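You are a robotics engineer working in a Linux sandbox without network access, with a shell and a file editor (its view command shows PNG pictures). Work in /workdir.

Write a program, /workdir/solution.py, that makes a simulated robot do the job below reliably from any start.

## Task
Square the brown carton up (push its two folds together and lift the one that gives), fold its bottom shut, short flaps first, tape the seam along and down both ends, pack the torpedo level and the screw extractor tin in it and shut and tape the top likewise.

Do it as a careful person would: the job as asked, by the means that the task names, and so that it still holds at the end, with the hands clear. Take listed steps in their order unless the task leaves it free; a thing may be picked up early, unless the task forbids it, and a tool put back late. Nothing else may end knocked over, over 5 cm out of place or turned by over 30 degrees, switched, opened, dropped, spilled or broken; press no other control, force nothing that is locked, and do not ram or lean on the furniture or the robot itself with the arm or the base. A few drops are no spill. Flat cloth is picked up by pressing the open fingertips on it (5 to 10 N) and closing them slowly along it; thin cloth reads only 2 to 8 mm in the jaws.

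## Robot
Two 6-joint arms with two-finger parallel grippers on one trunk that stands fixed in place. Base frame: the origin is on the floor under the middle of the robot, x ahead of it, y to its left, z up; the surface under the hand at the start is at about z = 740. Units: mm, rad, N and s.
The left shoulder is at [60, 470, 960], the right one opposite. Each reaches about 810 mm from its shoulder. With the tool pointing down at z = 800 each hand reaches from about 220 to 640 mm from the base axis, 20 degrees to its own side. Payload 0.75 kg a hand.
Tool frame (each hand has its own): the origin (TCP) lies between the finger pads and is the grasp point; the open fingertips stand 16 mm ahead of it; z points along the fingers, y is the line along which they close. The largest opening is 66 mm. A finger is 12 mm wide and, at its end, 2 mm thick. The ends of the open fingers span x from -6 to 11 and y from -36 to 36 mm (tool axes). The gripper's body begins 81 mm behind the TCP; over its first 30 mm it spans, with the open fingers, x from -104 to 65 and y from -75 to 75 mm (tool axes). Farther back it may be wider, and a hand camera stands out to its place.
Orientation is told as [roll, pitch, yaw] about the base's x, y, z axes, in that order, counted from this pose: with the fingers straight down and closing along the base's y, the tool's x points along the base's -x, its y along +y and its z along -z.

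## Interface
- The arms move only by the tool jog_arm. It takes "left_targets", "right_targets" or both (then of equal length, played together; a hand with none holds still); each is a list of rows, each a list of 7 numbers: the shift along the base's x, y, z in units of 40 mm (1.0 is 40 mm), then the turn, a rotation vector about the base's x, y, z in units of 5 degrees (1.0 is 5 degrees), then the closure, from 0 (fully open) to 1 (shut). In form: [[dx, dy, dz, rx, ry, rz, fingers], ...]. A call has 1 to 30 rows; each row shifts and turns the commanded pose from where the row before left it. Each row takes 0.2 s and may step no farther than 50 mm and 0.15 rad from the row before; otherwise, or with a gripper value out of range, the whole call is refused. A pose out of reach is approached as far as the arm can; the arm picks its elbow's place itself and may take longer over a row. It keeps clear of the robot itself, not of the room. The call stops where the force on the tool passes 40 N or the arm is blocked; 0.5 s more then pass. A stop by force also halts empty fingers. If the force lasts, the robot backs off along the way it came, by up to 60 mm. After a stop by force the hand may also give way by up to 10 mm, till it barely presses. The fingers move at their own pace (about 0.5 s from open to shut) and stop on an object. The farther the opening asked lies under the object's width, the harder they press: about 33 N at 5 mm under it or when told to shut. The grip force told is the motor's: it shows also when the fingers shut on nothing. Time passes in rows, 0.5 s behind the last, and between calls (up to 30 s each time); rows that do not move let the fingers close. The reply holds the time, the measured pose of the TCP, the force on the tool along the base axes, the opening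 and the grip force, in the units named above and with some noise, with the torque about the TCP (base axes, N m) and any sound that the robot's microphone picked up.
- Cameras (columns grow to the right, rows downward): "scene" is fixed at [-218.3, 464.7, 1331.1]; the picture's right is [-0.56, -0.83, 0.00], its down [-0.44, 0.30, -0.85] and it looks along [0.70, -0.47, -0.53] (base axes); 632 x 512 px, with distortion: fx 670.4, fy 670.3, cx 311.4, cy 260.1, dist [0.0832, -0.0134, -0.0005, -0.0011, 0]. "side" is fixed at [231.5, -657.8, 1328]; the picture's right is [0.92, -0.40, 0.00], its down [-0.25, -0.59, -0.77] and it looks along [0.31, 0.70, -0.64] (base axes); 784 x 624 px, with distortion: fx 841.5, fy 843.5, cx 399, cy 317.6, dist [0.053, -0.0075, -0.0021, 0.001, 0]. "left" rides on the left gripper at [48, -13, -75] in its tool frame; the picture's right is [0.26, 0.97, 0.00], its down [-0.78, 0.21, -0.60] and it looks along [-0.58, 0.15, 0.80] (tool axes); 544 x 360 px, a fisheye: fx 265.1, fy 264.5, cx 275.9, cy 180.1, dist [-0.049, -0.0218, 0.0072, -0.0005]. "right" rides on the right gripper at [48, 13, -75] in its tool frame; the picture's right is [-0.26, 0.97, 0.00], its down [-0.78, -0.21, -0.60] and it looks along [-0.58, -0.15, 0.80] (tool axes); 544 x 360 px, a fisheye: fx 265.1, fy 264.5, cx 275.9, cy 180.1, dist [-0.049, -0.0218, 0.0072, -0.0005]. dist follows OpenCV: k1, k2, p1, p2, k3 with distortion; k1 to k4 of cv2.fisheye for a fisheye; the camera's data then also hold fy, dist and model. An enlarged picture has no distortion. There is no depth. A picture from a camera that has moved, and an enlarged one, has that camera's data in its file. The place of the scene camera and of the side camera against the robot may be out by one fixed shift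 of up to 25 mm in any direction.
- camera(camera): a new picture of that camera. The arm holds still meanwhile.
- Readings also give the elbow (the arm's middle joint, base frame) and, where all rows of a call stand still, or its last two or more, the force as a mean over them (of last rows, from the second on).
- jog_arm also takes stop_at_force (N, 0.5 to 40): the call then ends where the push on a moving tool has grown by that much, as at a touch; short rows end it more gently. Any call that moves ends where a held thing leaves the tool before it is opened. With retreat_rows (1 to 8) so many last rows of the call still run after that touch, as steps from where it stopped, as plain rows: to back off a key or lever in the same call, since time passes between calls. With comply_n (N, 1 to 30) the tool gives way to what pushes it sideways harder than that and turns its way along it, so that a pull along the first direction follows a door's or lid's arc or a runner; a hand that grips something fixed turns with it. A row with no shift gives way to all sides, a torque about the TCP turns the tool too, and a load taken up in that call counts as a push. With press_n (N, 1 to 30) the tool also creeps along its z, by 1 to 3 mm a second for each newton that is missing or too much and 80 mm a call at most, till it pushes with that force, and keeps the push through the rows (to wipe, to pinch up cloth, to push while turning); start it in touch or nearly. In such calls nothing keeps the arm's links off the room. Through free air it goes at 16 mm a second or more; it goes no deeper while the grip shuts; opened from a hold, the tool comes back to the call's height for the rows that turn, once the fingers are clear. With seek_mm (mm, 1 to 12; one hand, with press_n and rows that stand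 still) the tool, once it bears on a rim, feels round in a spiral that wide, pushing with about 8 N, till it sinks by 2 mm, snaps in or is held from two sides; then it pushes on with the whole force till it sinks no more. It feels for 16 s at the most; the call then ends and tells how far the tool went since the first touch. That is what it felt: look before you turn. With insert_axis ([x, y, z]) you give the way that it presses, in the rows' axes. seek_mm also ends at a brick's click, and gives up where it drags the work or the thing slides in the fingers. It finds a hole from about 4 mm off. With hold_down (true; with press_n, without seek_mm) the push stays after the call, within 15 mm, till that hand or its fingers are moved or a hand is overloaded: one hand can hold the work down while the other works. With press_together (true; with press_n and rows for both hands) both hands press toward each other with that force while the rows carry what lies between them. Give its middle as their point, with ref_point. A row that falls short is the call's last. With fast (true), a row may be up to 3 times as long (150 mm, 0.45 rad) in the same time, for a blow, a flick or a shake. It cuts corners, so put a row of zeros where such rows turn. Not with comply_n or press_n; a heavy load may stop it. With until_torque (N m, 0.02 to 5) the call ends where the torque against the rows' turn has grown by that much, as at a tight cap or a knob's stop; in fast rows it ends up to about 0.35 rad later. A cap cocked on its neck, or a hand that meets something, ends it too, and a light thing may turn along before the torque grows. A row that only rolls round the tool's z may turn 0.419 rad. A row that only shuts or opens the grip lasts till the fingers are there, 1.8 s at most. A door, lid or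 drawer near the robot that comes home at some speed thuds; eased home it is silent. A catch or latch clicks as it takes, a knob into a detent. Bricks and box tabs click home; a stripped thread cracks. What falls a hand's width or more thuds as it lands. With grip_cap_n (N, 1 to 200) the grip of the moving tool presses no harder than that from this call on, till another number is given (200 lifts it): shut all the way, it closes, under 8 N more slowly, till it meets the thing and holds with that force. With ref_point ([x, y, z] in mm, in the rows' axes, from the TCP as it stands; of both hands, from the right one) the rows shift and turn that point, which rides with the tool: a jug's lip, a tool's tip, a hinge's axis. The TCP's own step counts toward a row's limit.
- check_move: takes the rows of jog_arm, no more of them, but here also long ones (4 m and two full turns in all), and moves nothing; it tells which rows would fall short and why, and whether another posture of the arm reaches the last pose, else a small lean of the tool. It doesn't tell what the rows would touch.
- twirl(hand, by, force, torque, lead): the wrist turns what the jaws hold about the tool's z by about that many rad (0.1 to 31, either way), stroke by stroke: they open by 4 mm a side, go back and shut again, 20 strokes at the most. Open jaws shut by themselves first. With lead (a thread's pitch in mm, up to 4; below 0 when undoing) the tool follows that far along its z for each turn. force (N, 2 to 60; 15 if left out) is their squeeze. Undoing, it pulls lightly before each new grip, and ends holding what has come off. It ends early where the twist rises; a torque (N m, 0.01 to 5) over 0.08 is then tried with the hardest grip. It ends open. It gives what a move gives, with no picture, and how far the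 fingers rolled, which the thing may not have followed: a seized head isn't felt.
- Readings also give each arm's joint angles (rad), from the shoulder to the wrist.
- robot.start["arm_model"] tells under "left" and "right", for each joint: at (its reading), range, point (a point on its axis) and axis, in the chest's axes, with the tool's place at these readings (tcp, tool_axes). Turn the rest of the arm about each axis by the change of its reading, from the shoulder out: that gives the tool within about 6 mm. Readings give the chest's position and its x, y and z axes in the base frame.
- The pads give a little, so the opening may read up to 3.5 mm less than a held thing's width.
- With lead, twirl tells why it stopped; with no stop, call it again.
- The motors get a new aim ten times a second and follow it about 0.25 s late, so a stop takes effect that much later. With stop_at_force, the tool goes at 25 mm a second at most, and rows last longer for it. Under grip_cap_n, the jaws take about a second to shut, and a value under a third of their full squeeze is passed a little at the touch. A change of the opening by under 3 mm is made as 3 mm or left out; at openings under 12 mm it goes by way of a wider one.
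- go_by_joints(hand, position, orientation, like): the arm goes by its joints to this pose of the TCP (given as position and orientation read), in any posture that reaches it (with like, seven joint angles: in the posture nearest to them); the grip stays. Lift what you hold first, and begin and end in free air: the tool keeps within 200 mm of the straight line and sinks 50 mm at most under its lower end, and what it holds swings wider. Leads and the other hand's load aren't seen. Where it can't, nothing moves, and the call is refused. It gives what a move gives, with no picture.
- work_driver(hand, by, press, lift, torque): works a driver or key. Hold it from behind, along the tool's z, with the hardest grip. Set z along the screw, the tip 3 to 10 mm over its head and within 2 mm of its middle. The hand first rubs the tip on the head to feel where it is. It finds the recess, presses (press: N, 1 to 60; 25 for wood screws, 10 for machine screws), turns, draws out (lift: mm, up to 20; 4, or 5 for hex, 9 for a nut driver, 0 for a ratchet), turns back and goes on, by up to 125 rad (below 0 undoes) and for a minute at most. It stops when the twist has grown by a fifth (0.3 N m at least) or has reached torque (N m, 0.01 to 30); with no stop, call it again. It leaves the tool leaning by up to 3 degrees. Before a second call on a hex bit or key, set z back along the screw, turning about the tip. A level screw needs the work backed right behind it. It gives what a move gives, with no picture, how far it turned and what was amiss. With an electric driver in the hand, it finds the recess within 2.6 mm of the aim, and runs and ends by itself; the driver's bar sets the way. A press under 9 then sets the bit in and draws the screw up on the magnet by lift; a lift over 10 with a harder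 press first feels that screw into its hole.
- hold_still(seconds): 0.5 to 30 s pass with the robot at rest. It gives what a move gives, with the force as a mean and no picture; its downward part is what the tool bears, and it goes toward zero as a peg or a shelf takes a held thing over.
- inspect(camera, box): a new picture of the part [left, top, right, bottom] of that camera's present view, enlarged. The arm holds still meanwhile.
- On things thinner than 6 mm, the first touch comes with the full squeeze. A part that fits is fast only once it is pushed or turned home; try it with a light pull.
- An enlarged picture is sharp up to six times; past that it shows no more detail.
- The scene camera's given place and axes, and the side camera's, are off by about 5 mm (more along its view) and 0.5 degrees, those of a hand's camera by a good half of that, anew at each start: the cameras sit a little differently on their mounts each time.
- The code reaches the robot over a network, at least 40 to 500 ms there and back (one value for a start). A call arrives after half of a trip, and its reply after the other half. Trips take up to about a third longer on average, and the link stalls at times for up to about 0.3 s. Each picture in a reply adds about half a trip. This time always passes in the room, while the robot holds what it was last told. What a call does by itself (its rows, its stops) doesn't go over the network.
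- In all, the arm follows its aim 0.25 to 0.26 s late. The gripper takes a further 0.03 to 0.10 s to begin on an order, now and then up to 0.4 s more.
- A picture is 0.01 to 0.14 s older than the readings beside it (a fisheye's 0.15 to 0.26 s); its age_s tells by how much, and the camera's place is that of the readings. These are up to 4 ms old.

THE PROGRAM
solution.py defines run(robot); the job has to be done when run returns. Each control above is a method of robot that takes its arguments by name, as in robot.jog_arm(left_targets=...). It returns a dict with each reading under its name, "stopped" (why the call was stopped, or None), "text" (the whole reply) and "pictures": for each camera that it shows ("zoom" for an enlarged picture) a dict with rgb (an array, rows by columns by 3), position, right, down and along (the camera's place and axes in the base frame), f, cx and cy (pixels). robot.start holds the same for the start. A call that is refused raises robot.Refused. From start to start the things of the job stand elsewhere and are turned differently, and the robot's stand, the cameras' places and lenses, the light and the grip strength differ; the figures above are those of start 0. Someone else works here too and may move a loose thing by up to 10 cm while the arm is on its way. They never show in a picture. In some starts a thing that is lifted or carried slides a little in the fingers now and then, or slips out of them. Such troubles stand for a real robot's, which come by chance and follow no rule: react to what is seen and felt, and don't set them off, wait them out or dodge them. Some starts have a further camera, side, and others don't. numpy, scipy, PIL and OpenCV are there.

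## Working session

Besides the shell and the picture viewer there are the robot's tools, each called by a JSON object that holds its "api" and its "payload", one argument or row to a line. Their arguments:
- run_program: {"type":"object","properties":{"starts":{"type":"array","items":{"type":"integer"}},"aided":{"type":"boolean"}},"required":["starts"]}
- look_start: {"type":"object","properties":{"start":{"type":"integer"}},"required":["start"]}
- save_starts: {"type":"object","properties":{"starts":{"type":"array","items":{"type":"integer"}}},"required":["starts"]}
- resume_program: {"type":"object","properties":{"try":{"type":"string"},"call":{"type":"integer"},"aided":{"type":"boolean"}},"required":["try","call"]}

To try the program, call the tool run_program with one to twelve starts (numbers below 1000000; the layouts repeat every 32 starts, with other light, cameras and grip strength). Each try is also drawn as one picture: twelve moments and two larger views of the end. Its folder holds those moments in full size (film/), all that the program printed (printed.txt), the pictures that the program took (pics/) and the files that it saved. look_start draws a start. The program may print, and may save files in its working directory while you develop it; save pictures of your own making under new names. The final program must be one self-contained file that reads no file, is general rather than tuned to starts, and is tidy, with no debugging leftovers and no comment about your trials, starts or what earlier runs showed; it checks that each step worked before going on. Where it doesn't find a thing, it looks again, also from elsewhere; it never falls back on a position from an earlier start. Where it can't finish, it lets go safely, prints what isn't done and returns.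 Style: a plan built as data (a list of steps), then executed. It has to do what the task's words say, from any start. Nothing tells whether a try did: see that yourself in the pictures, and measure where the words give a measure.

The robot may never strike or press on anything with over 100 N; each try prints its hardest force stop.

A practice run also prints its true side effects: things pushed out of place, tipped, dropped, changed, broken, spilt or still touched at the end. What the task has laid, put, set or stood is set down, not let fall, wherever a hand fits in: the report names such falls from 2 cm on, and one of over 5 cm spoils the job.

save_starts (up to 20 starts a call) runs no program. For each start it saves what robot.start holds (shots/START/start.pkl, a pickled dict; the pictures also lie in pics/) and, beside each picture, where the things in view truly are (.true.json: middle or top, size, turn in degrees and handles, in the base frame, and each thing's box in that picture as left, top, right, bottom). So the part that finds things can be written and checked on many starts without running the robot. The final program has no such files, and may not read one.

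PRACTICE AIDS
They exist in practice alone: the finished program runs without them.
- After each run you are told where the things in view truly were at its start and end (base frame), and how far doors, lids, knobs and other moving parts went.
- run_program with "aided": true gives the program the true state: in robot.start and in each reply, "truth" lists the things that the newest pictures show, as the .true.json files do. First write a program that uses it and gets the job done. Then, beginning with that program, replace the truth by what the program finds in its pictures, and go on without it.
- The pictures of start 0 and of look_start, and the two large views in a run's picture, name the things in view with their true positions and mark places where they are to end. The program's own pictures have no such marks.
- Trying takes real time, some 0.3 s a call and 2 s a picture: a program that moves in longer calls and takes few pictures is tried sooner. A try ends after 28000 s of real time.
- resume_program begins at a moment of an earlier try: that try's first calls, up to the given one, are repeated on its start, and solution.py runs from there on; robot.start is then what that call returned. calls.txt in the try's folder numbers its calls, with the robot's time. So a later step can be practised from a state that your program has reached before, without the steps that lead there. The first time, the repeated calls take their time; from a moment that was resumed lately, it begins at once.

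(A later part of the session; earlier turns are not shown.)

```bash
cd /workdir; cat src/c_things.py
```

```text
# ---------------------------------------------------------------- the scene

# x, y, z, dip, slew and roll of the poses from which the hands look at the table
LOOKOUTS = {
    "left": [(360, 90, 940, 60, 30, -50), (420, 130, 910, 100, 0, -90), (470, 330, 920, 40, 20, -90),
             (340, 40, 1000, 50, -40, -20), (440, 10, 980, 20, 0, 50), (350, 240, 940, 20, -20, 60), (420, 260, 1000, 90, 0, 0)],
    "right": [(360, -170, 980, 80, 20, -30), (420, -150, 910, 40, 0, -50), (400, -270, 900, 100, -40, 80),
              (320, -250, 920, 50, -10, 60), (360, -440, 980, 20, 20, -60), (360, -450, 970, 30, -20, -90), (460, -520, 980, 90, 0, 0)],
}
SEARCH_PLACES = {"left": [(380, 330), (380, 170), (300, 90), (440, 420), (300, 460)],
                 "right": [(340, -540), (360, -400), (420, -640), (300, -660), (330, -300)]}
OVERVIEW = {hand: at(380, SIDE[hand] * 240 - 40, 1070) @ rx(-40 * SIDE[hand]) @ DOWN for hand in HANDS}  # of the carton
Load = namedtuple("Load", "thing taken_at")


def close_to(pose, other, shift, angle):
    return norm(place(pose) - place(other)) < shift and abs(wrap(heading(pose) - heading(other), 180)) < angle


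class Job(Arms):
    """The arms, with what is known of the carton and of the loose things."""

    def __init__(self, robot):
        super().__init__(robot)
        self.carton, self.height, self.skew, self.flaps = None, LYING, FLAT, UP
        self.sure = True  # that the carton has not been pushed about since it was last seen
        self.creased = set()  # the carton's heights at which its long flaps have been folded
        self.things = {}  # the last sighting of each
        self.load = {hand: None for hand in HANDS}
        self.gun_place = None  # where the tape gun lay at first
        self.clamping = 0.0  # the force with which the hands squeeze the carton
        self.tapings = Counter()  # by the carton's height

    def rim(self):
        return self.carton @ at(z=self.height)

    def holds(self, hand):
        return self.load[hand] is not None and self.width(hand) > 12

    def see_carton(self, views):
        """Bring what is known of the carton up to date. Tells whether the views show it."""
        def shape(values):
            return placed_carton(self.height, *values)

        def fitted(guess):
            return fit(views, shape, guess, [20, 20, 6, 8 if self.height == LYING else 3, 10, 10, 10, 10], BROWN, inner=0.3)

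        def worth(found):
            return coverage(views, shape(found.values)) + found.share / 3

        here = [*place(self.carton)[:2], heading(self.carton)]
        found = fitted([*here, self.skew, *self.flaps])
        if found.share < 0.6 or worth(found) < 0.95:
            if self.height == LYING:
                forms = [(skew, *UP) for skew in (FLAT, 60, 30, 0)]
            else:
                forms = [(0, *flaps) for flaps in [UP, SHORT_DOWN] + [NEAR_AJAR, AJAR, SHUT] * (self.height in self.creased)]
            found = max([found] + [fitted(rummage(views, shape, [*here, *form])) for form in forms], key=worth)
        if found.share < 0.42 or worth(found) < 0.75:
            return False
        self.carton, self.skew, self.flaps = at(*found.values[:2], TABLE) @ rz(found.values[2]), found.values[3], found.values[4:]
        return True

    def look(self, targets):
        """Find the carton from the poses that targets() gives for its place; in doubt, first from high above."""
        for _ in range(3):
            if not self.sure:
                self.swing(OVERVIEW, grip={hand: 0 for hand in HANDS})
                require(self.see_carton(self.views()), "the carton is not to be seen")
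            before = self.carton
            self.swing(targets(), grip={hand: 0 for hand in HANDS})
            self.sure = self.see_carton(self.views()) and close_to(self.carton, before, 35, 15)
            if self.sure:
                return
        require(close_to(self.carton, before, 35, 15), "the carton is not found twice in one place")

    def spot(self, thing):
        """Look for a thing from where its hand is, then from elsewhere. Tells whether it lies where it was thought to."""
        hand, before = thing.hand, self.things.get(thing.name)
        seen, elsewhere = find([self.view(hand)], thing), list(SEARCH_PLACES[hand])
        while seen is None and elsewhere:
            self.rise(hand, 1040)
            self.travel(hand, at(*elsewhere.pop(0), 1040) @ ry(20) @ DOWN, grip={hand: 0})
            seen = find([self.view(hand)], thing)
        require(seen is not None, f"the {thing.name} is nowhere to be seen")
        self.things[thing.name] = seen
        return before is not None and close_to(seen.pose, before.pose, 15, 12)

    def rise(self, hand, height):
        if self.aim[hand][2, 3] < height - 5:
            self.move({hand: at(z=height - self.aim[hand][2, 3]) @ self.aim[hand]})


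def lookout(hand, x, y, z, dip, slew, roll):
    return at(x, y, z) @ rz(SIDE[hand] * slew) @ rx(SIDE[hand] * (dip - 90)) @ rz(roll) @ DOWN


def survey(job):
    """Find the flat carton and, with it as a target, the errors of both arms; then find the loose things."""
    views = []
    for i in range(len(LOOKOUTS["left"])):
        job.swing({hand: lookout(hand, *LOOKOUTS[hand][i]) for hand in HANDS})
        views += job.views()
    x, y, yaw, _ = search(views, BROWN, (274, 410), 10, range(-48, 49, 3))
    guess = [*carry(at(x, y) @ rz(yaw), [0, WIDTH / 2, 0])[:2], yaw]
    for hand in HANDS:
        guess += [*np.zeros(6), *mount_error([view for view in views if view.hand == hand]), 0, 0, 0]

    def cameras(values):
        return [view.corrected(values[3:].reshape(2, 12)[HANDS.index(view.hand)]) for view in views]

    found = fit(views, lambda values: placed_carton(LYING, *values[:3], FLAT), guess,
                [40, 40, 10] + 2 * [1, 1, 1, 2.5, 2.5, 2.5, 0.7, 0.7, 0.7, 0.3, 0.3, 0.3], BROWN, cameras,
                loose=[0.7] * 3 + [0.15] * 3, reaches=(40, 28, 18, 12, 8, 5, 3, 3))
    require(found.share > 0.7, "the pictures of the flat carton don't agree")
    job.errors = dict(zip(HANDS, found.values[3:].reshape(2, 12)))
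    job.aim = {hand: job.pose(hand) for hand in HANDS}
    job.carton = at(*found.values[:2], TABLE) @ rz(found.values[2])
    for view in views:
        view.pose = view.corrected(job.errors[view.hand])
    job.things = {thing.name: find(views, thing) for thing in (LEVEL, TIN, GUN)}


def all_found(job):
    for thing in (LEVEL, TIN, GUN):
        if job.things[thing.name] is None:
            job.spot(thing)
    return all(job.things.values())


# ---------------------------------------------------------------- loose things

# Poses of the hand in a thing's frame: to look from, to pause at, to grip at, and as it is once the fingers have shut.
Grasp = namedtuple("Grasp", "look pause grip held")
HAND_CORNERS = np.array([[-104, 0, -81], [65, 0, -81], [0, 75, -81], [0, -75, -81]])
HANDLE = at(-186, 32, -1)  # where the tape gun is gripped, in its frame
BUTT = 69.0  # from there to where it is gripped to let it hang
GUN_STAND = at(470, -595, TABLE) @ rz(12) @ at(186, -32)  # where the right arm can take the gun as taping needs it
CLEAR_Y = 290.0  # the carton and the hands need the table up to here
PARKING = [at(x, y, TABLE) for y in (335, 405) for x in range(540, 339, -20)]


def first_grasp(thing, pose, options, turns=None, middle=at(z=24)):
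    """The first grasp that the thing's hand reaches, or None; options are (tilt along it, cant across it, shift)."""
    turns = turns or sorted((0, 180), key=lambda angle: abs(wrap(heading(pose) + angle + 25 * SIDE[thing.hand])))
    for (tilt, cant, shift), half_turn in product(options, turns):
        point = middle @ at(shift, 0, abs(cant) / 3) @ rz(half_turn)
        grip = point @ rx(cant) @ ry(tilt) @ DOWN
        if carry(grip, HAND_CORNERS)[:, 2].min() > 15 and comfortable(thing.hand, pose @ grip):
            return Grasp(at(z=40) @ grip @ at(z=-90), at(z=20) @ grip @ at(z=-30), grip, point @ ry(tilt) @ DOWN)
    return None


def slants(form, shifts):
    return sorted(product(range(-45, 46, 5), range(-form.cant, form.cant + 1, 7), shifts), key=lambda option: np.abs(option) @ [1, 4, 0.7])


def from_above(thing, seen):
    return first_grasp(thing, seen.pose, [(0, 0, 0)])


def leaning(thing, seen):
    return first_grasp(thing, seen.pose, slants(seen.form, np.linspace(-1, 1, 5) * (thing.length / 2 - 28)))


def by_handle(thing, seen):
    """An upturned gun is taken by its butt, so that it hangs when it is lifted."""
    shifts = [-BUTT] if seen.form.roll == 180 else np.linspace(0, -BUTT, 4)
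    grasp = first_grasp(thing, seen.pose, slants(seen.form, shifts), (0, 180), HANDLE @ at(z=28))
    return grasp and grasp._replace(look=at(*place(HANDLE) - place(grasp.grip) + [0, 0, 180]) @ grasp.grip)


def take(job, thing, way):
    """Grip a thing. Returns the grasp that way(thing, sighting) gives, or None if it gives none for where the thing lies."""
    hand, in_sight = thing.hand, False
    for _ in range(8):
        (pose, form), grasp = job.things[thing.name], way(thing, job.things[thing.name])
        if grasp is None:
            return None
        if not in_sight or job.aim[hand][2, 3] > 1000:
            job.travel(hand, pose @ grasp.look, grip={hand: 0})
        if not in_sight:
            in_sight = job.spot(thing)
            if not in_sight:
                job.rise(hand, 900)
            continue
        job.swing({hand: pose @ grasp.pause})
        job.settle({hand: pose @ grasp.pause})
        seen, found = refine([job.view(hand)], thing, job.things[thing.name])
        in_sight = found.share > 0.35 and close_to(seen.pose @ grasp.grip, pose @ grasp.grip, 14, 6)
        if not in_sight:
            continue
        job.move({hand: pose @ grasp.grip}, step=10, grip={hand: closure(form.width + 30)})
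        require(norm(place(job.pose(hand)) - place(pose @ grasp.grip)) < 10, f"the fingers did not get round the {thing.name}")
        job.settle({hand: pose @ grasp.grip}, within=4)
        job.fingers(hand, 0)
        require(abs(job.width(hand) - form.width) < 7, f"the fingers missed the {thing.name}")
        job.load[hand] = Load(thing, job.pose(hand))
        return grasp
    raise Trouble(f"the {thing.name} is not found twice in one place")


def rake(job, thing):
    """Draw a thing that can't be gripped where it lies nearer, with the shut fingertips behind it or else on it."""
    hand, (pose, form) = thing.hand, job.things[thing.name]
    top = form.shape[form.shape[..., 2] > form.shape[..., 2].max() - 1]
    summit = carry(pose, top.mean(axis=0))
    frame = at(*summit) @ rz(np.degrees(np.arctan2(*(summit - shoulder(hand))[1::-1])))

    def tips(x, z=0):
        poses = [frame @ at(x, 0, z) @ ry(-tilt) @ DOWN @ TIPS for tilt in range(0, 57, 2)]
        return next((pose for pose in poses if stretch(hand, pose) < REACH - 50), poses[-1])

    behind = 18 + min(np.ptp(top, axis=0)[:2] / 2 / (np.abs(inv(pose) @ frame)[:2, 0] + 1e-6))
    start = behind if stretch(hand, tips(behind)) < REACH + 5 else 0
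    require(stretch(hand, tips(0)) < REACH, f"the {thing.name} lies out of reach")
    job.travel(hand, tips(start, 70), grip={hand: 1})
    job.move({hand: tips(start)}, step=8, touch=True)
    force = downward(12 * job.press({hand: downward(12)}))
    job.move({hand: [tips(start - way) for way in range(20, 141, 20)]}, step=8, push={hand: force})
    job.move({hand: at(z=90) @ job.aim[hand]}, step=15)
    job.swing({hand: frame @ at(-260, 0, 200) @ DOWN}, grip={hand: 0})
    job.spot(thing)


def release(job, hand, room=20):
    thing = job.load[hand].thing
    require(job.holds(hand), f"the {thing.name} slipped out of the fingers")
    job.load[hand] = None
    job.fingers(hand, job.width(hand) + room)


def bring(job, thing, grasp, goal, lift):
    """Carry the gripped thing low over the table and set it down at the goal."""
    job.move({thing.hand: [at(z=lift) @ job.things[thing.name].pose @ grasp.grip, at(z=lift) @ goal @ grasp.held]}, step=20)
    set_down(job, thing, grasp, goal)


def set_down(job, thing, grasp, goal):
    """Set the gripped thing down at the goal and go up to look at it."""
    hand, form = thing.hand, job.things[thing.name].form
    job.move({hand: at(z=-3) @ goal @ grasp.held}, step=10)
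    if job.reply[hand + "_force"][2] < 8:  # the table does not bear it yet
        job.settle({hand: at(z=-3) @ goal @ grasp.held}, within=8)
    release(job, hand, room=26)
    job.things[thing.name] = Sighting(goal, form)
    job.move({hand: [job.aim[hand] @ at(z=-40), at(z=90) @ job.aim[hand] @ at(z=-40)]})
    job.swing({hand: goal @ grasp.look}, grip={hand: 0})


def put_back(job, hand):
    """Set what the hand holds down where it was taken."""
    thing, taken_at = job.load[hand] or (None, None)
    if thing is not None:
        job.travel(hand, at(-40, 0, 220) @ taken_at, high=thing is GUN)
        job.move({hand: at(z=25) @ taken_at}, step=15)
        job.move({hand: at(z=-3) @ taken_at}, step=8, touch=True)
        release(job, hand, room=40)
        job.move({hand: at(z=75) @ taken_at}, step=15, grip={hand: 0}, rest=1)


def spine(thing, pose):
    return carry(pose, np.linspace([-thing.length / 2, 0, 0], [thing.length / 2, 0, 0], 9))


def gap(job, thing, pose):
    """The room between a thing at this pose and the other one that goes into the carton."""
    other = TIN if thing.name == LEVEL.name else LEVEL
    width, beside = job.things[thing.name].form.width, job.things[other.name]
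    return np.linalg.norm(spine(thing, pose)[:, None] - spine(other, beside.pose), axis=2).min() - (width + beside.form.width) / 2


def out_of_the_way(job, thing):
    pose, form = job.things[thing.name]
    return spine(thing, pose)[:, 1].min() - form.width / 2 > CLEAR_Y and gap(job, thing, pose) > 15 and from_above(thing, job.things[thing.name]) is not None


def first_goal(job, thing, grasp, goals):
    """The first goal with room for the gripped thing to which the hand can carry it."""
    start = job.things[thing.name].pose @ grasp.grip
    for goal in goals:
        if gap(job, thing, goal) > 30 and all(comfortable(thing.hand, blend(start, goal @ grasp.held, part)) for part in np.linspace(0.3, 1, 8)):
            return goal
    raise Trouble(f"there is no room for the {thing.name}")


def draw_near(job, thing):
    """Bring a far thing nearer to the left shoulder with the thing's hand."""
    grasp = take(job, thing, leaning)
    if grasp is None:
        return rake(job, thing)
    pose = job.things[thing.name].pose
    shifts = sorted(product(range(-210, 1, 15), range(0, 211, 15)),
                    key=lambda shift: norm(shift) + 4 * max(0, stretch("left", at(*shift, 24) @ pose @ DOWN) - 555))
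    bring(job, thing, grasp, first_goal(job, thing, grasp, [at(*shift) @ pose for shift in shifts]), lift=40)
    job.spot(thing)


def take_from_above(job, thing):
    """Grip a thing with the left hand upright; a far one is first drawn near by whichever hand gets at it."""
    for _ in range(5):
        grasp, seen = take(job, thing, from_above), job.things[thing.name]
        if grasp is not None:
            return grasp
        nearer = min(HANDS, key=lambda hand: stretch(hand, seen.pose))
        hand = next((hand for hand in HANDS if leaning(thing._replace(hand=hand), seen)), nearer)
        if hand == "right":
            job.travel("left", HOME["left"])
        draw_near(job, thing._replace(hand=hand))
        if hand == "right":
            job.travel("right", HOME["right"])
    raise Trouble(f"the {thing.name} can't be gripped")


def park(job, thing):
    """Put a thing that goes into the carton out of the carton's way."""
    if out_of_the_way(job, thing):
        job.travel("left", at(z=154) @ job.things[thing.name].pose @ DOWN, grip={"left": 0})
        return
    grasp = take_from_above(job, thing)
    turns = sorted((0, 180), key=lambda angle: abs(wrap(angle - heading(job.things[thing.name].pose))))
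    bring(job, thing, grasp, first_goal(job, thing, grasp, [spot @ rz(angle) for spot in PARKING for angle in turns]), lift=45)


def parked(job, thing):
    job.spot(thing)
    return out_of_the_way(job, thing)


def tip_gun_over(job, grasp):
    """Lean the gripped gun, which stands on its edge, over till it settles on its side plate."""
    axis = at(*place(grasp.held))
    bring(job, GUN, grasp._replace(held=at(z=16) @ axis @ rx(-48) @ inv(axis) @ grasp.held), GUN_STAND, lift=10)


def turn_gun_over(job, grasp):
    """Let the upturned gun hang from the fingers, swing its roller out to the other side and lay it down there."""
    def hand(angle, pitch):
        return GUN_STAND @ at(-255 * cosd(angle), 32, 28 + 255 * sind(angle)) @ ry(-pitch) @ rz(180 * (grasp.grip[1, 1] > 0)) @ DOWN

    job.move({"right": at(z=100) @ job.aim["right"]}, step=15)
    job.move({"right": at(*[450, -550, 1040] - place(job.aim["right"])) @ job.aim["right"]}, step=15)
    job.swing({"right": at(z=70) @ hand(50, 0)})
    job.move({"right": [at(z=30) @ hand(65, 35), *(hand(angle, 35) for angle in range(60, 0, -10))]}, step=12)
    set_down(job, GUN, Grasp(HANDLE @ at(z=180) @ DOWN, None, None, at(z=8) @ inv(GUN_STAND) @ hand(0, 30)), GUN_STAND)


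def shift_gun(job, goal):
    """Slide the tape gun to the goal, or to where it lay at first; one that has fallen over is first set right."""
    for _ in range(6):
        grasp = take(job, GUN, by_handle)
        pose, form = job.things[GUN.name]
        job.gun_place = pose if job.gun_place is None else job.gun_place
        if grasp is None:
            rake(job, GUN)
        elif form.roll:
            (tip_gun_over if form.roll == 90 else turn_gun_over)(job, grasp)
            job.spot(GUN)
        else:
            return bring(job, GUN, grasp, job.gun_place if goal is None else goal, lift=12)
    raise Trouble("the tape gun can't be set right")


def gun_lies(job, goal):
    job.spot(GUN)
    pose, form = job.things[GUN.name]
    return form.roll == 0 and close_to(pose, job.gun_place if goal is None else goal, 25, 7)
```

```bash
cd /workdir; ls runs/090_start18 runs/090_start18/film; cat src/b_sight.py
```

```text
runs/090_start18:
calls.txt
film
film.png
log.txt
pics
printed.txt
solution.py
state.txt
views.pkl

runs/090_start18/film:
00_0s.png
01_16s.png
02_38s.png
03_54s.png
04_67s.png
05_83s.png
06_95s.png
07_113s.png
08_128s.png
09_146s.png
10_173s.png
11_192s.png


# ---------------------------------------------------------------- seeing


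class View:
    """One picture of a hand's fisheye camera, with the camera's pose (columns: right, down, along, position)."""

    def __init__(self, picture, hand, joints):
        self.hand, self.joints = hand, joints
        self.rgb = np.asarray(picture["rgb"], np.float32)
        self.pose = np.eye(4)
        self.pose[:3] = np.column_stack([picture[key] for key in ("right", "down", "along", "position")])
        self.pose[:3, :3] = Rotation.from_matrix(self.pose[:3, :3]).as_matrix()
        self.mount = inv(links(hand, joints)[2]) @ self.pose
        self.focal = np.array([picture["f"], picture["fy"]])
        self.centre = np.array([picture["cx"], picture["cy"]])
        self.dist = np.asarray(picture["dist"], float)
        smooth = cv2.GaussianBlur(self.rgb, (0, 0), 2)
        bright = smooth.min(axis=2)
        plain = (bright > 0.6 * np.percentile(bright, 95)) & (np.ptp(smooth, axis=2) < 0.3 * bright) & (smooth.max(axis=2) < 250)
        white = np.median(smooth[plain], axis=0) if plain.sum() > 500 else np.full(3, 170.0)
        self.rgb = self.rgb / white.astype(np.float32)
        smooth = cv2.GaussianBlur(self.rgb, (0, 0), 1)
        black = (smooth.max(axis=2) < 0.2) & (np.ptp(smooth, axis=2) < 0.07)
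        black = cv2.morphologyEx(black.astype(np.uint8), cv2.MORPH_OPEN, np.ones((7, 7), np.uint8))
        self.hidden = cv2.dilate(black, np.ones((7, 7), np.uint8)).astype(np.float32)

    def corrected(self, errors):
        """Where the camera truly was, given the errors of the joints' readings and of its mount."""
        return nudged(links(self.hand, self.joints + np.radians(errors[:6]))[2] @ self.mount, errors[6:])

    def pixels(self, points, pose=None):
        pose = self.pose if pose is None else pose
        local = (np.asarray(points, float) - place(pose)) @ pose[:3, :3]
        radius = np.hypot(local[..., :1], local[..., 1:2]) + 1e-9
        angle = np.minimum(np.arctan2(radius, local[..., 2:]), 1.5)
        return local[..., :2] / radius * angle * np.polyval([*self.dist[::-1], 1], angle ** 2) * self.focal + self.centre

    def covers(self, point):
        pixel = self.pixels(point)
        return (0 < pixel).all() and (pixel < self.rgb.shape[1::-1]).all() and norm((pixel - self.centre) / self.focal) < 0.97

    def rays(self, pixels):
        """Directions, in the camera's axes, in which the camera sees these pixels."""
        flat = (np.asarray(pixels, float) - self.centre) / self.focal
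        angle = radius = np.linalg.norm(flat, axis=-1, keepdims=True) + 1e-9
        for _ in range(8):
            angle = radius / np.polyval([*self.dist[::-1], 1], angle ** 2)
        return np.concatenate([flat / radius * np.sin(angle), np.cos(angle)], axis=-1)

    def sample(self, image, pixels, outside=np.nan):
        values = map_coordinates(image, [pixels[..., 1].ravel(), pixels[..., 0].ravel()], order=1, cval=outside)
        return values.reshape(pixels.shape[:-1])

    def tint(self, colour):
        """A mix of the colours that is zero on everything grey."""
        mix = cv2.GaussianBlur(self.rgb @ np.asarray(colour.mix, np.float32), (0, 0), 0.7)
        return colour.most * np.tanh(mix / colour.most)

    def mask(self, colour):
        """1 where the picture has this colour (a range of hues, least saturation), -1 where not, 0 on the robot."""
        hue, saturation, value = cv2.split(cv2.cvtColor(cv2.GaussianBlur(self.rgb, (0, 0), 0.8), cv2.COLOR_RGB2HSV))
        has = (np.abs(wrap(hue - colour.hue)) < colour.within) & (saturation > colour.saturation) & (value > 0.12)
        return np.where(has, 1.0, self.hidden - 1).astype(np.float32)


Colour = namedtuple("Colour", "hue within saturation mix most")
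BROWN = Colour(31, 11, 0.3, (1, 0, -1), 1.0)
YELLOW = Colour(48, 9, 0.55, (-0.6, 1.6, -1), 0.25)
BLUE = Colour(222, 25, 0.35, (-1, 0, 1), 0.2)
RED = Colour(0, 13, 0.5, (1, 0, -1), 0.5)
ORANGE = Colour(28, 12, 0.7, (0.3, 0.7, -1), 0.4)
FINGER_CORNER = np.array([9.7, 0.0, 15.8])
CELL = 4.0  # of the map of the table
MAP = np.stack(np.meshgrid(np.arange(100, 860, CELL), np.arange(-860, 640, CELL), indexing="ij"), axis=-1)


def search(views, colour, size, height, yaws):
    """Where on the table a rectangle of this colour, size and height matches best: x, y, yaw and a score up to 1."""
    points = np.dstack([MAP, np.full(MAP.shape[:2], TABLE + height)])
    votes = np.array([view.sample(view.mask(colour), view.pixels(points), 0.0) for view in views])
    votes = (votes.sum(axis=0) / np.maximum(np.abs(votes).sum(axis=0), 1)).astype(np.float32)
    span = np.arange(-(norm(size) / 2 + 24) // CELL, (norm(size) / 2 + 24) // CELL + 2) * CELL
    grid, best = np.stack(np.meshgrid(span, span, indexing="ij"), axis=-1), (0.0, 0.0, 0.0, -1.0)
    for yaw in yaws:
        beyond = (np.abs(grid @ rz(yaw)[:2, :2]) - np.array(size) / 2).max(axis=2)
        inside, around = beyond < 0, (beyond > 0) & (beyond < 24)
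        scores = cv2.filter2D(votes, -1, (inside / inside.sum() - around / around.sum()) / 2, borderType=cv2.BORDER_CONSTANT)
        if scores.max() > best[3]:
            best = (*MAP[np.unravel_index(scores.argmax(), scores.shape)], yaw, float(scores.max()))
    return best


def mount_error(views):
    """How far a hand's camera sits from its told place, by the corners of the open fingertips in its pictures."""
    view, bright, rays = views[0], np.percentile([view.rgb.max(axis=2) for view in views], 70, axis=0), []
    for side in (-1, 1):
        origin = (view.pixels(FINGER_CORNER + [0, 33 * side, 0], view.mount) - 25).astype(int)
        patch = cv2.getRectSubPix(bright.astype(np.float32), (50, 50), tuple(origin + 24.5))
        patch = cv2.resize(patch, None, fx=6, fy=6, interpolation=cv2.INTER_CUBIC)
        regions = cv2.connectedComponents((patch < 0.5 * np.percentile(patch, 75) + 0.05).astype(np.uint8))[1]
        finger = np.argwhere(regions == np.bincount(regions[regions > 0], minlength=2).argmax())[:, ::-1] / 6 - 5 / 12 + origin
        rays.append(view.mount[:3, :3] @ view.rays(finger[np.argmax(finger @ [-0.35 * side, -1])]))
    ranges = np.linalg.lstsq(np.column_stack([-rays[0], rays[1]]), [0, 66, 0], rcond=None)[0]
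    error = (FINGER_CORNER - place(view.mount) - ranges @ rays / 2) @ view.mount[:3, :3]
    return error if norm(error) < 14 else np.zeros(3)


def pierced(eye, points, faces, short=0.0):
    """Whether the rays from the eye through the points meet a face; `short`: only that far in front of the point."""
    rays = points - eye
    normal = np.cross(faces[:, 2] - faces[:, 0], faces[:, 3] - faces[:, 1])
    depth = np.einsum("fk,fk->f", faces[:, 0] - eye, normal) / (rays @ normal.T + 1e-9)
    fans = np.cross(faces - eye, np.roll(faces, -1, axis=1) - eye)
    inside = (np.einsum("nk,fsk->nfs", rays, fans) <= 0).all(axis=2) & (depth > 0)
    if short:
        inside &= depth < 1 - short / np.linalg.norm(rays, axis=1, keepdims=True)
    return inside.any(axis=1)


class Outline:
    """Points on the edges that a view shows of a shape (an array of four-cornered faces, turning left from outside)."""

    def __init__(self, view, faces, spacing=8.0):
        eye = place(view.pose)
        normal = np.cross(faces[:, 2] - faces[:, 0], faces[:, 3] - faces[:, 1])
        normal /= np.linalg.norm(normal, axis=1, keepdims=True)
        toward = eye - faces.mean(axis=1)
        front = np.einsum("fk,fk->f", toward, normal) > 0.03 * np.linalg.norm(toward, axis=1)
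        sides = np.roll(faces, -1, axis=1) - faces
        counts = np.round(np.linalg.norm(sides, axis=2) / spacing).astype(int) * front[:, None]
        self.face, self.side = np.divmod(np.repeat(np.arange(counts.size), counts.ravel()), 4)
        self.part = np.concatenate([(np.arange(n) + 0.5) / max(n, 1) for n in counts.ravel()])[:, None]
        points, along = self.points(faces), sides[self.face, self.side]
        along /= np.linalg.norm(along, axis=1, keepdims=True)
        outward = np.cross(along, eye - points)
        outward *= np.linalg.norm(eye - points, axis=1, keepdims=True) / np.linalg.norm(outward, axis=1, keepdims=True) / view.focal[0]
        pixels = view.pixels(points)
        run = view.pixels(points + along) - pixels
        self.across = np.column_stack([-run[:, 1], run[:, 0]]) / (np.linalg.norm(run, axis=1, keepdims=True) + 1e-9)
        self.free = ~(pierced(eye, points + 3 * outward, faces[front]) | pierced(eye, points + 6 * outward, faces[front]))
        keep = ~pierced(eye, points, faces[front], short=2.0) & (view.sample(view.hidden, pixels, 1.0) < 0.5)
        for name in ("face", "side", "part", "across", "free"):
            setattr(self, name, getattr(self, name)[keep])

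    def points(self, faces):
        return faces[self.face, self.side] * (1 - self.part) + faces[self.face, (self.side + 1) % 4] * self.part


def find_edges(view, tint, pixels, across, free, reach):
    """For each point, how far along `across` the picture has its edge, and how clear that edge is (0 to 1)."""
    steps = np.arange(-reach - 1.5, reach + 2, 0.5)
    lines = pixels[:, None] + steps[:, None] * across[:, None]
    along = across[:, None, ::-1] * [1.5, -1.5]
    values = sum(view.sample(tint, lines + side * along) for side in (-1, 0, 1)) / 3
    values[view.sample(view.hidden, lines, 1.0) > 0.5] = np.nan
    drop = np.nan_to_num(values[:, :-4] - values[:, 4:])
    drop = np.where(free[:, None], drop, np.abs(drop))
    steps = steps[2:-2]
    peaks = (drop[:, 1:-1] >= drop[:, :-2]) & (drop[:, 1:-1] >= drop[:, 2:]) & (drop[:, :-2] != 0) & (drop[:, 2:] != 0)
    best = 1 + np.argmax(peaks * drop[:, 1:-1] * np.exp(-(steps[1:-1] / (1.5 * reach)) ** 2), axis=1)
    rows = np.arange(len(best))
    before, top, after = (drop[rows, best + k] for k in (-1, 0, 1))
    offset = steps[best] + np.clip(0.25 * (after - before) / np.maximum(2 * top - before - after, 1e-6), -0.25, 0.25)
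    return offset, np.clip((top - 0.02) / 0.05, 0, 1) * peaks[rows, best - 1]


def nudged(pose, change):
    """The pose shifted (mm) and turned (degrees) along its own axes."""
    return pose @ at(*change[:3]) @ turn(np.radians(change[3:]))


# `share` is the part of the outline that agrees with the pictures, `shares` the same by view, `count` its number of points.
Fit = namedtuple("Fit", "values share shares count")


def fit(views, shape, guess, spread, colour, cameras=None, loose=(1, 1, 1, 0.25, 0.25, 0.25), reaches=(20, 14, 9, 6, 4, 3, 3), inner=0.0):
    """Fit shape(values) to the edges in the views.

    `spread` tells how far each value may lie from the guess and `loose` the same for the six numbers of each
    camera's pose. cameras(values) gives these poses if they depend on the values. `inner` is the weight of the
    edges that lie within the outline."""
    size = len(guess)
    prior = np.concatenate([guess, np.zeros(6 * len(views))])
    stiff = 1 / np.concatenate([spread, np.tile(loose, len(views))]) ** 2
    state, given = prior.copy(), [view.pose for view in views]
    cameras = cameras or (lambda values: given)
    tints = [view.tint(colour) for view in views]
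    views = [copy(view) for view in views]
    for reach in reaches:
        faces, poses = shape(state[:size]), cameras(state[:size])
        others = [(shape(state[:size] + nudge), cameras(state[:size] + nudge)) for nudge in 0.01 * np.eye(size)]
        slopes, offsets, weights, frees = [], [], [], []
        for i, view in enumerate(views):
            own = slice(size + 6 * i, size + 6 * i + 6)
            view.pose = nudged(poses[i], state[own])
            outline = Outline(view, faces)
            points = outline.points(faces)
            pixels = view.pixels(points)
            play = inv(poses[i]) @ view.pose
            moved = [view.pixels(outline.points(other), other_poses[i] @ play) for other, other_poses in others]
            moved += [view.pixels(points, nudged(poses[i], state[own] + nudge)) for nudge in 0.01 * np.eye(6)]
            slope = np.zeros((len(points), len(state)))
            slope[:, np.r_[:size, own]] = np.einsum("pnk,nk->np", np.array(moved) - pixels, outline.across) / 0.01
            offset, clear = find_edges(view, tints[i], pixels, outline.across, outline.free, reach)
            slopes.append(slope), offsets.append(offset), frees.append(outline.free)
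            weights.append(clear * np.where(outline.free, 1.0, inner))
        slope, offset, weight, free = (np.concatenate(part) for part in (slopes, offsets, weights, frees))
        change = np.zeros(len(state))
        for scale in (reach, reach / 2, reach / 4, reach / 4):
            trust = weight / (1 + ((offset - slope @ change) / scale) ** 2) ** 2 / 4
            sureness = slope.T @ (slope * trust[:, None]) + np.diag(stiff)
            change = np.linalg.solve(sureness, slope.T @ (trust * offset) + stiff * (prior - state))
        state += change
    agree = np.split((np.abs(offset - slope @ change) < 1.5) & (weight > 0.3) & free, np.cumsum([len(f) for f in frees])[:-1])
    shares = np.array([part.sum() / max(f.sum(), 1) for part, f in zip(agree, frees)])
    count = sum(part.sum() for part in agree)
    return Fit(state[:size], count / max(free.sum(), 1), shares, int(count))


def merit(found):
    return found.share * np.sqrt(found.count)


def coverage(views, faces):
    """How much of the brown in the views a shape covers, less what else it covers: 1 at best."""
    covered, brown = 0.0, 1.0
    for view in views:
        mask = view.mask(BROWN)[::8, ::8]
        pixels = 8 * np.indices(mask.shape).reshape(2, -1)[::-1].T
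        covered += mask.ravel() @ pierced(place(view.pose), carry(view.pose, view.rays(pixels)), faces)
        brown += (mask > 0).sum()
    return covered / brown


# ---------------------------------------------------------------- shapes

CARD = 3.7  # thickness
LENGTH, WIDTH, FLAP = 240.0, 170.0, 87.0
HINGE_LONG, HINGE_SHORT = 50.5, 46.8  # from the middle of the walls
LYING, ON_FLAPS, ON_BOTTOM = 0.0, 183.0, 100.0  # how the carton stands, by the height of its upper short flaps' hinges
FLAT = 88.0  # skew of the flat carton
# angles of the near, right, far and left flap
UP, SHORT_DOWN, NEAR_AJAR, AJAR, SHUT = (0, 0, 0, 0), (0, 90, 0, 74), (50, 90, 0, 74), (50, 90, 50, 74), (90, 90, 90, 90)


def sheet(corner, along, up):
    """The two faces of a piece of card."""
    face = corner + np.array([0 * up, along, along + up, up])
    half = np.cross(along, up) / norm(along) / norm(up) * CARD / 2
    return [face + half, (face - half)[::-1]]


def carton_shape(pose, skew, upper, lower):
    """The carton about its middle, the walls along z."""
    end, side, up = WIDTH * np.array([cosd(skew), -sind(skew), 0]), np.array([0, LENGTH, 0]), np.array([0, 0, 1.0])
    corners = np.array([side, 0 * side, end, end + side]) - (end + side) / 2
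    faces = []
    for i in range(4):
        run = corners[(i + 1) % 4] - corners[i]
        along = run / norm(run)
        out = np.cross(along, up)
        corner, hinge, slot = corners[i] + out * CARD / 2, (HINGE_LONG, HINGE_SHORT)[i % 2], (0.0, 2.5)[i % 2]
        faces += sheet(corner - along * CARD / 2 - up * hinge, run + along * CARD, 2 * hinge * up)
        for sign, angle in ((1, upper[i]), (-1, lower[i])):
            faces += sheet(corner + along * slot + sign * hinge * up, run - 2 * along * slot, FLAP * (sign * up * cosd(angle) - out * sind(angle)))
    return carry(pose, faces)


def placed_carton(height, x, y, yaw, skew, *flaps):
    """The carton on the table: upright about x and y, or lying with the middle of its front wall there."""
    spot = at(x, y, TABLE) @ rz(yaw)
    if height == LYING:
        return carton_shape(spot @ at(0, -WIDTH / 2 * sind(skew), CARD + WIDTH / 2 * cosd(skew)) @ ry(-90), skew, UP, UP)
    return carton_shape(spot @ at(z=height - HINGE_SHORT), skew, flaps, SHUT if height == ON_BOTTOM else UP)


def prism(ring, low, high):
    """The faces of an upright prism over a convex ring of an even number of corners."""
    floor, roof = (np.column_stack([ring, np.full(len(ring), z)]) for z in (low, high))
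    faces = [[floor[i - 1], floor[i], roof[i], roof[i - 1]] for i in range(len(ring))]
    for i in range(len(ring) // 2 - 1):
        corners = [i, i + 1, -i - 2, -i - 1]
        faces += [roof[corners], floor[corners[::-1]]]
    return np.array(faces)


def oblong(length, width, cut=0.0):
    corners = np.array([[1, 1], [-1, 1], [-1, -1], [1, -1]]) * [length / 2, width / 2]
    if not cut:
        return corners
    return np.array([corner + cut * (other - corner) / norm(other - corner)
                     for i, corner in enumerate(corners) for other in (corners[i - 1], corners[i - 3])])


def disc(radius):
    return radius * np.column_stack([cosd(np.arange(0, 360, 22.5)), sind(np.arange(0, 360, 22.5))])


# `mark` is the length, width and height of the patch of colour by which a thing is first found.
Thing = namedtuple("Thing", "name hand colour mark length forms")
# One way in which a thing can lie: its shape, its width between the fingers, how far they may cant across it,
# its frame as seen from the mark and by how much it has rolled out of its proper position.
Form = namedtuple("Form", "shape width cant origin roll", defaults=(at(), 0))
Sighting = namedtuple("Sighting", "pose form")
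TRAPEZOID = prism([[79.5, -18.5], [79.5, -5.5], [50, 18.5], [-50, 18.5], [-79.5, -5.5], [-79.5, -18.5]], -11, 11)
LEVEL = Thing("torpedo level", "left", YELLOW, (150, 30, 20), 159,
              [Form(carry(at(z=18.5) @ rx(90), TRAPEZOID), 22, 21), Form(carry(at(z=11), TRAPEZOID), 37, 7),
               Form(carry(at(z=11), TRAPEZOID), 37, 7, rz(180))])
TIN = Thing("screw extractor tin", "left", BLUE, (110, 56, 20), 110, [Form(prism(oblong(110, 52, 4), 0, 30), 52, 14)])
# The gun's frame lies in its roller: x points from the handle to the roller, y to the side with the roll, z along the roller.
ROLLER, ROLL = disc(12), disc(54.5) + [-104, 59.3]
GUN_SHAPE = np.concatenate([prism(oblong(129, 22) + [-229.5, 32], -14, 14), prism(ROLL, -24, 24)])
TAPE_SHAPE = prism(np.where(((ROLLER - ROLL) * disc(1)).sum(axis=1, keepdims=True) > 0, ROLLER, ROLL), -24, 24)
GUN = Thing("tape gun", "right", RED, (130, 30, 35), 295,
            [Form(carry(at(0, 32, z) @ rx(roll) @ at(0, -32), GUN_SHAPE), width, 28, rz(angle) @ at(229.5, -32), roll)
             for roll, z, width in ((0, 29, 22), (90, 32, 28), (180, 24, 22)) for angle in (0, 180)])


def refine(views, thing, rough):
    """A sighting fitted to the views, and that fit."""
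    def pose(values):
        return rough.pose @ at(*values[:2]) @ rz(values[2])

    found = fit(views, lambda values: carry(pose(values), rough.form.shape), np.zeros(3), [20, 20, 10], thing.colour)
    return Sighting(pose(found.values), rough.form), found


def find(views, thing):
    """Where and how a thing lies on the table, or None if the views don't show it."""
    x, y, yaw, score = search(views, thing.colour, thing.mark[:2], thing.mark[2], range(-90, 90, 6))
    best, most = None, 0
    for form in thing.forms if score > 0.25 else ():
        sighting, found = refine(views, thing, Sighting(at(x, y, TABLE) @ rz(yaw) @ form.origin, form))
        worth = found.count * np.sqrt(found.share) * (1.1 if form is thing.forms[0] else 1)
        whole = any(view.covers(carry(sighting.pose, form.shape).mean(axis=(0, 1))) for view in views)
        if whole and found.share > 0.4 and found.count > max(15, thing.length / 9) and worth > most:
            best, most = sighting, worth
    return best


def rummage(views, shape, guess):
    """The guess (x, y, yaw and more) moved to where the most corners of the shape look brown."""
    corners = shape([0, 0, 0, *guess[3:]]).reshape(-1, 3)
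    corners += 0.08 * (corners.mean(axis=0) - corners)
    spots = np.array(list(product(np.arange(-135, 136, 15) + guess[0], np.arange(-135, 136, 15) + guess[1], [0])))
    yaws, masks = np.arange(-48, 49, 8) + guess[2], [view.mask(BROWN) for view in views]
    scores = np.array([sum(view.sample(mask, view.pixels(carry(rz(yaw), corners) + spots[:, None]), 0.0).sum(axis=1)
                           for view, mask in zip(views, masks)) for yaw in yaws])
    turned, spot = np.unravel_index(scores.argmax(), scores.shape)
    return [*spots[spot, :2], yaws[turned], *guess[3:]]
```

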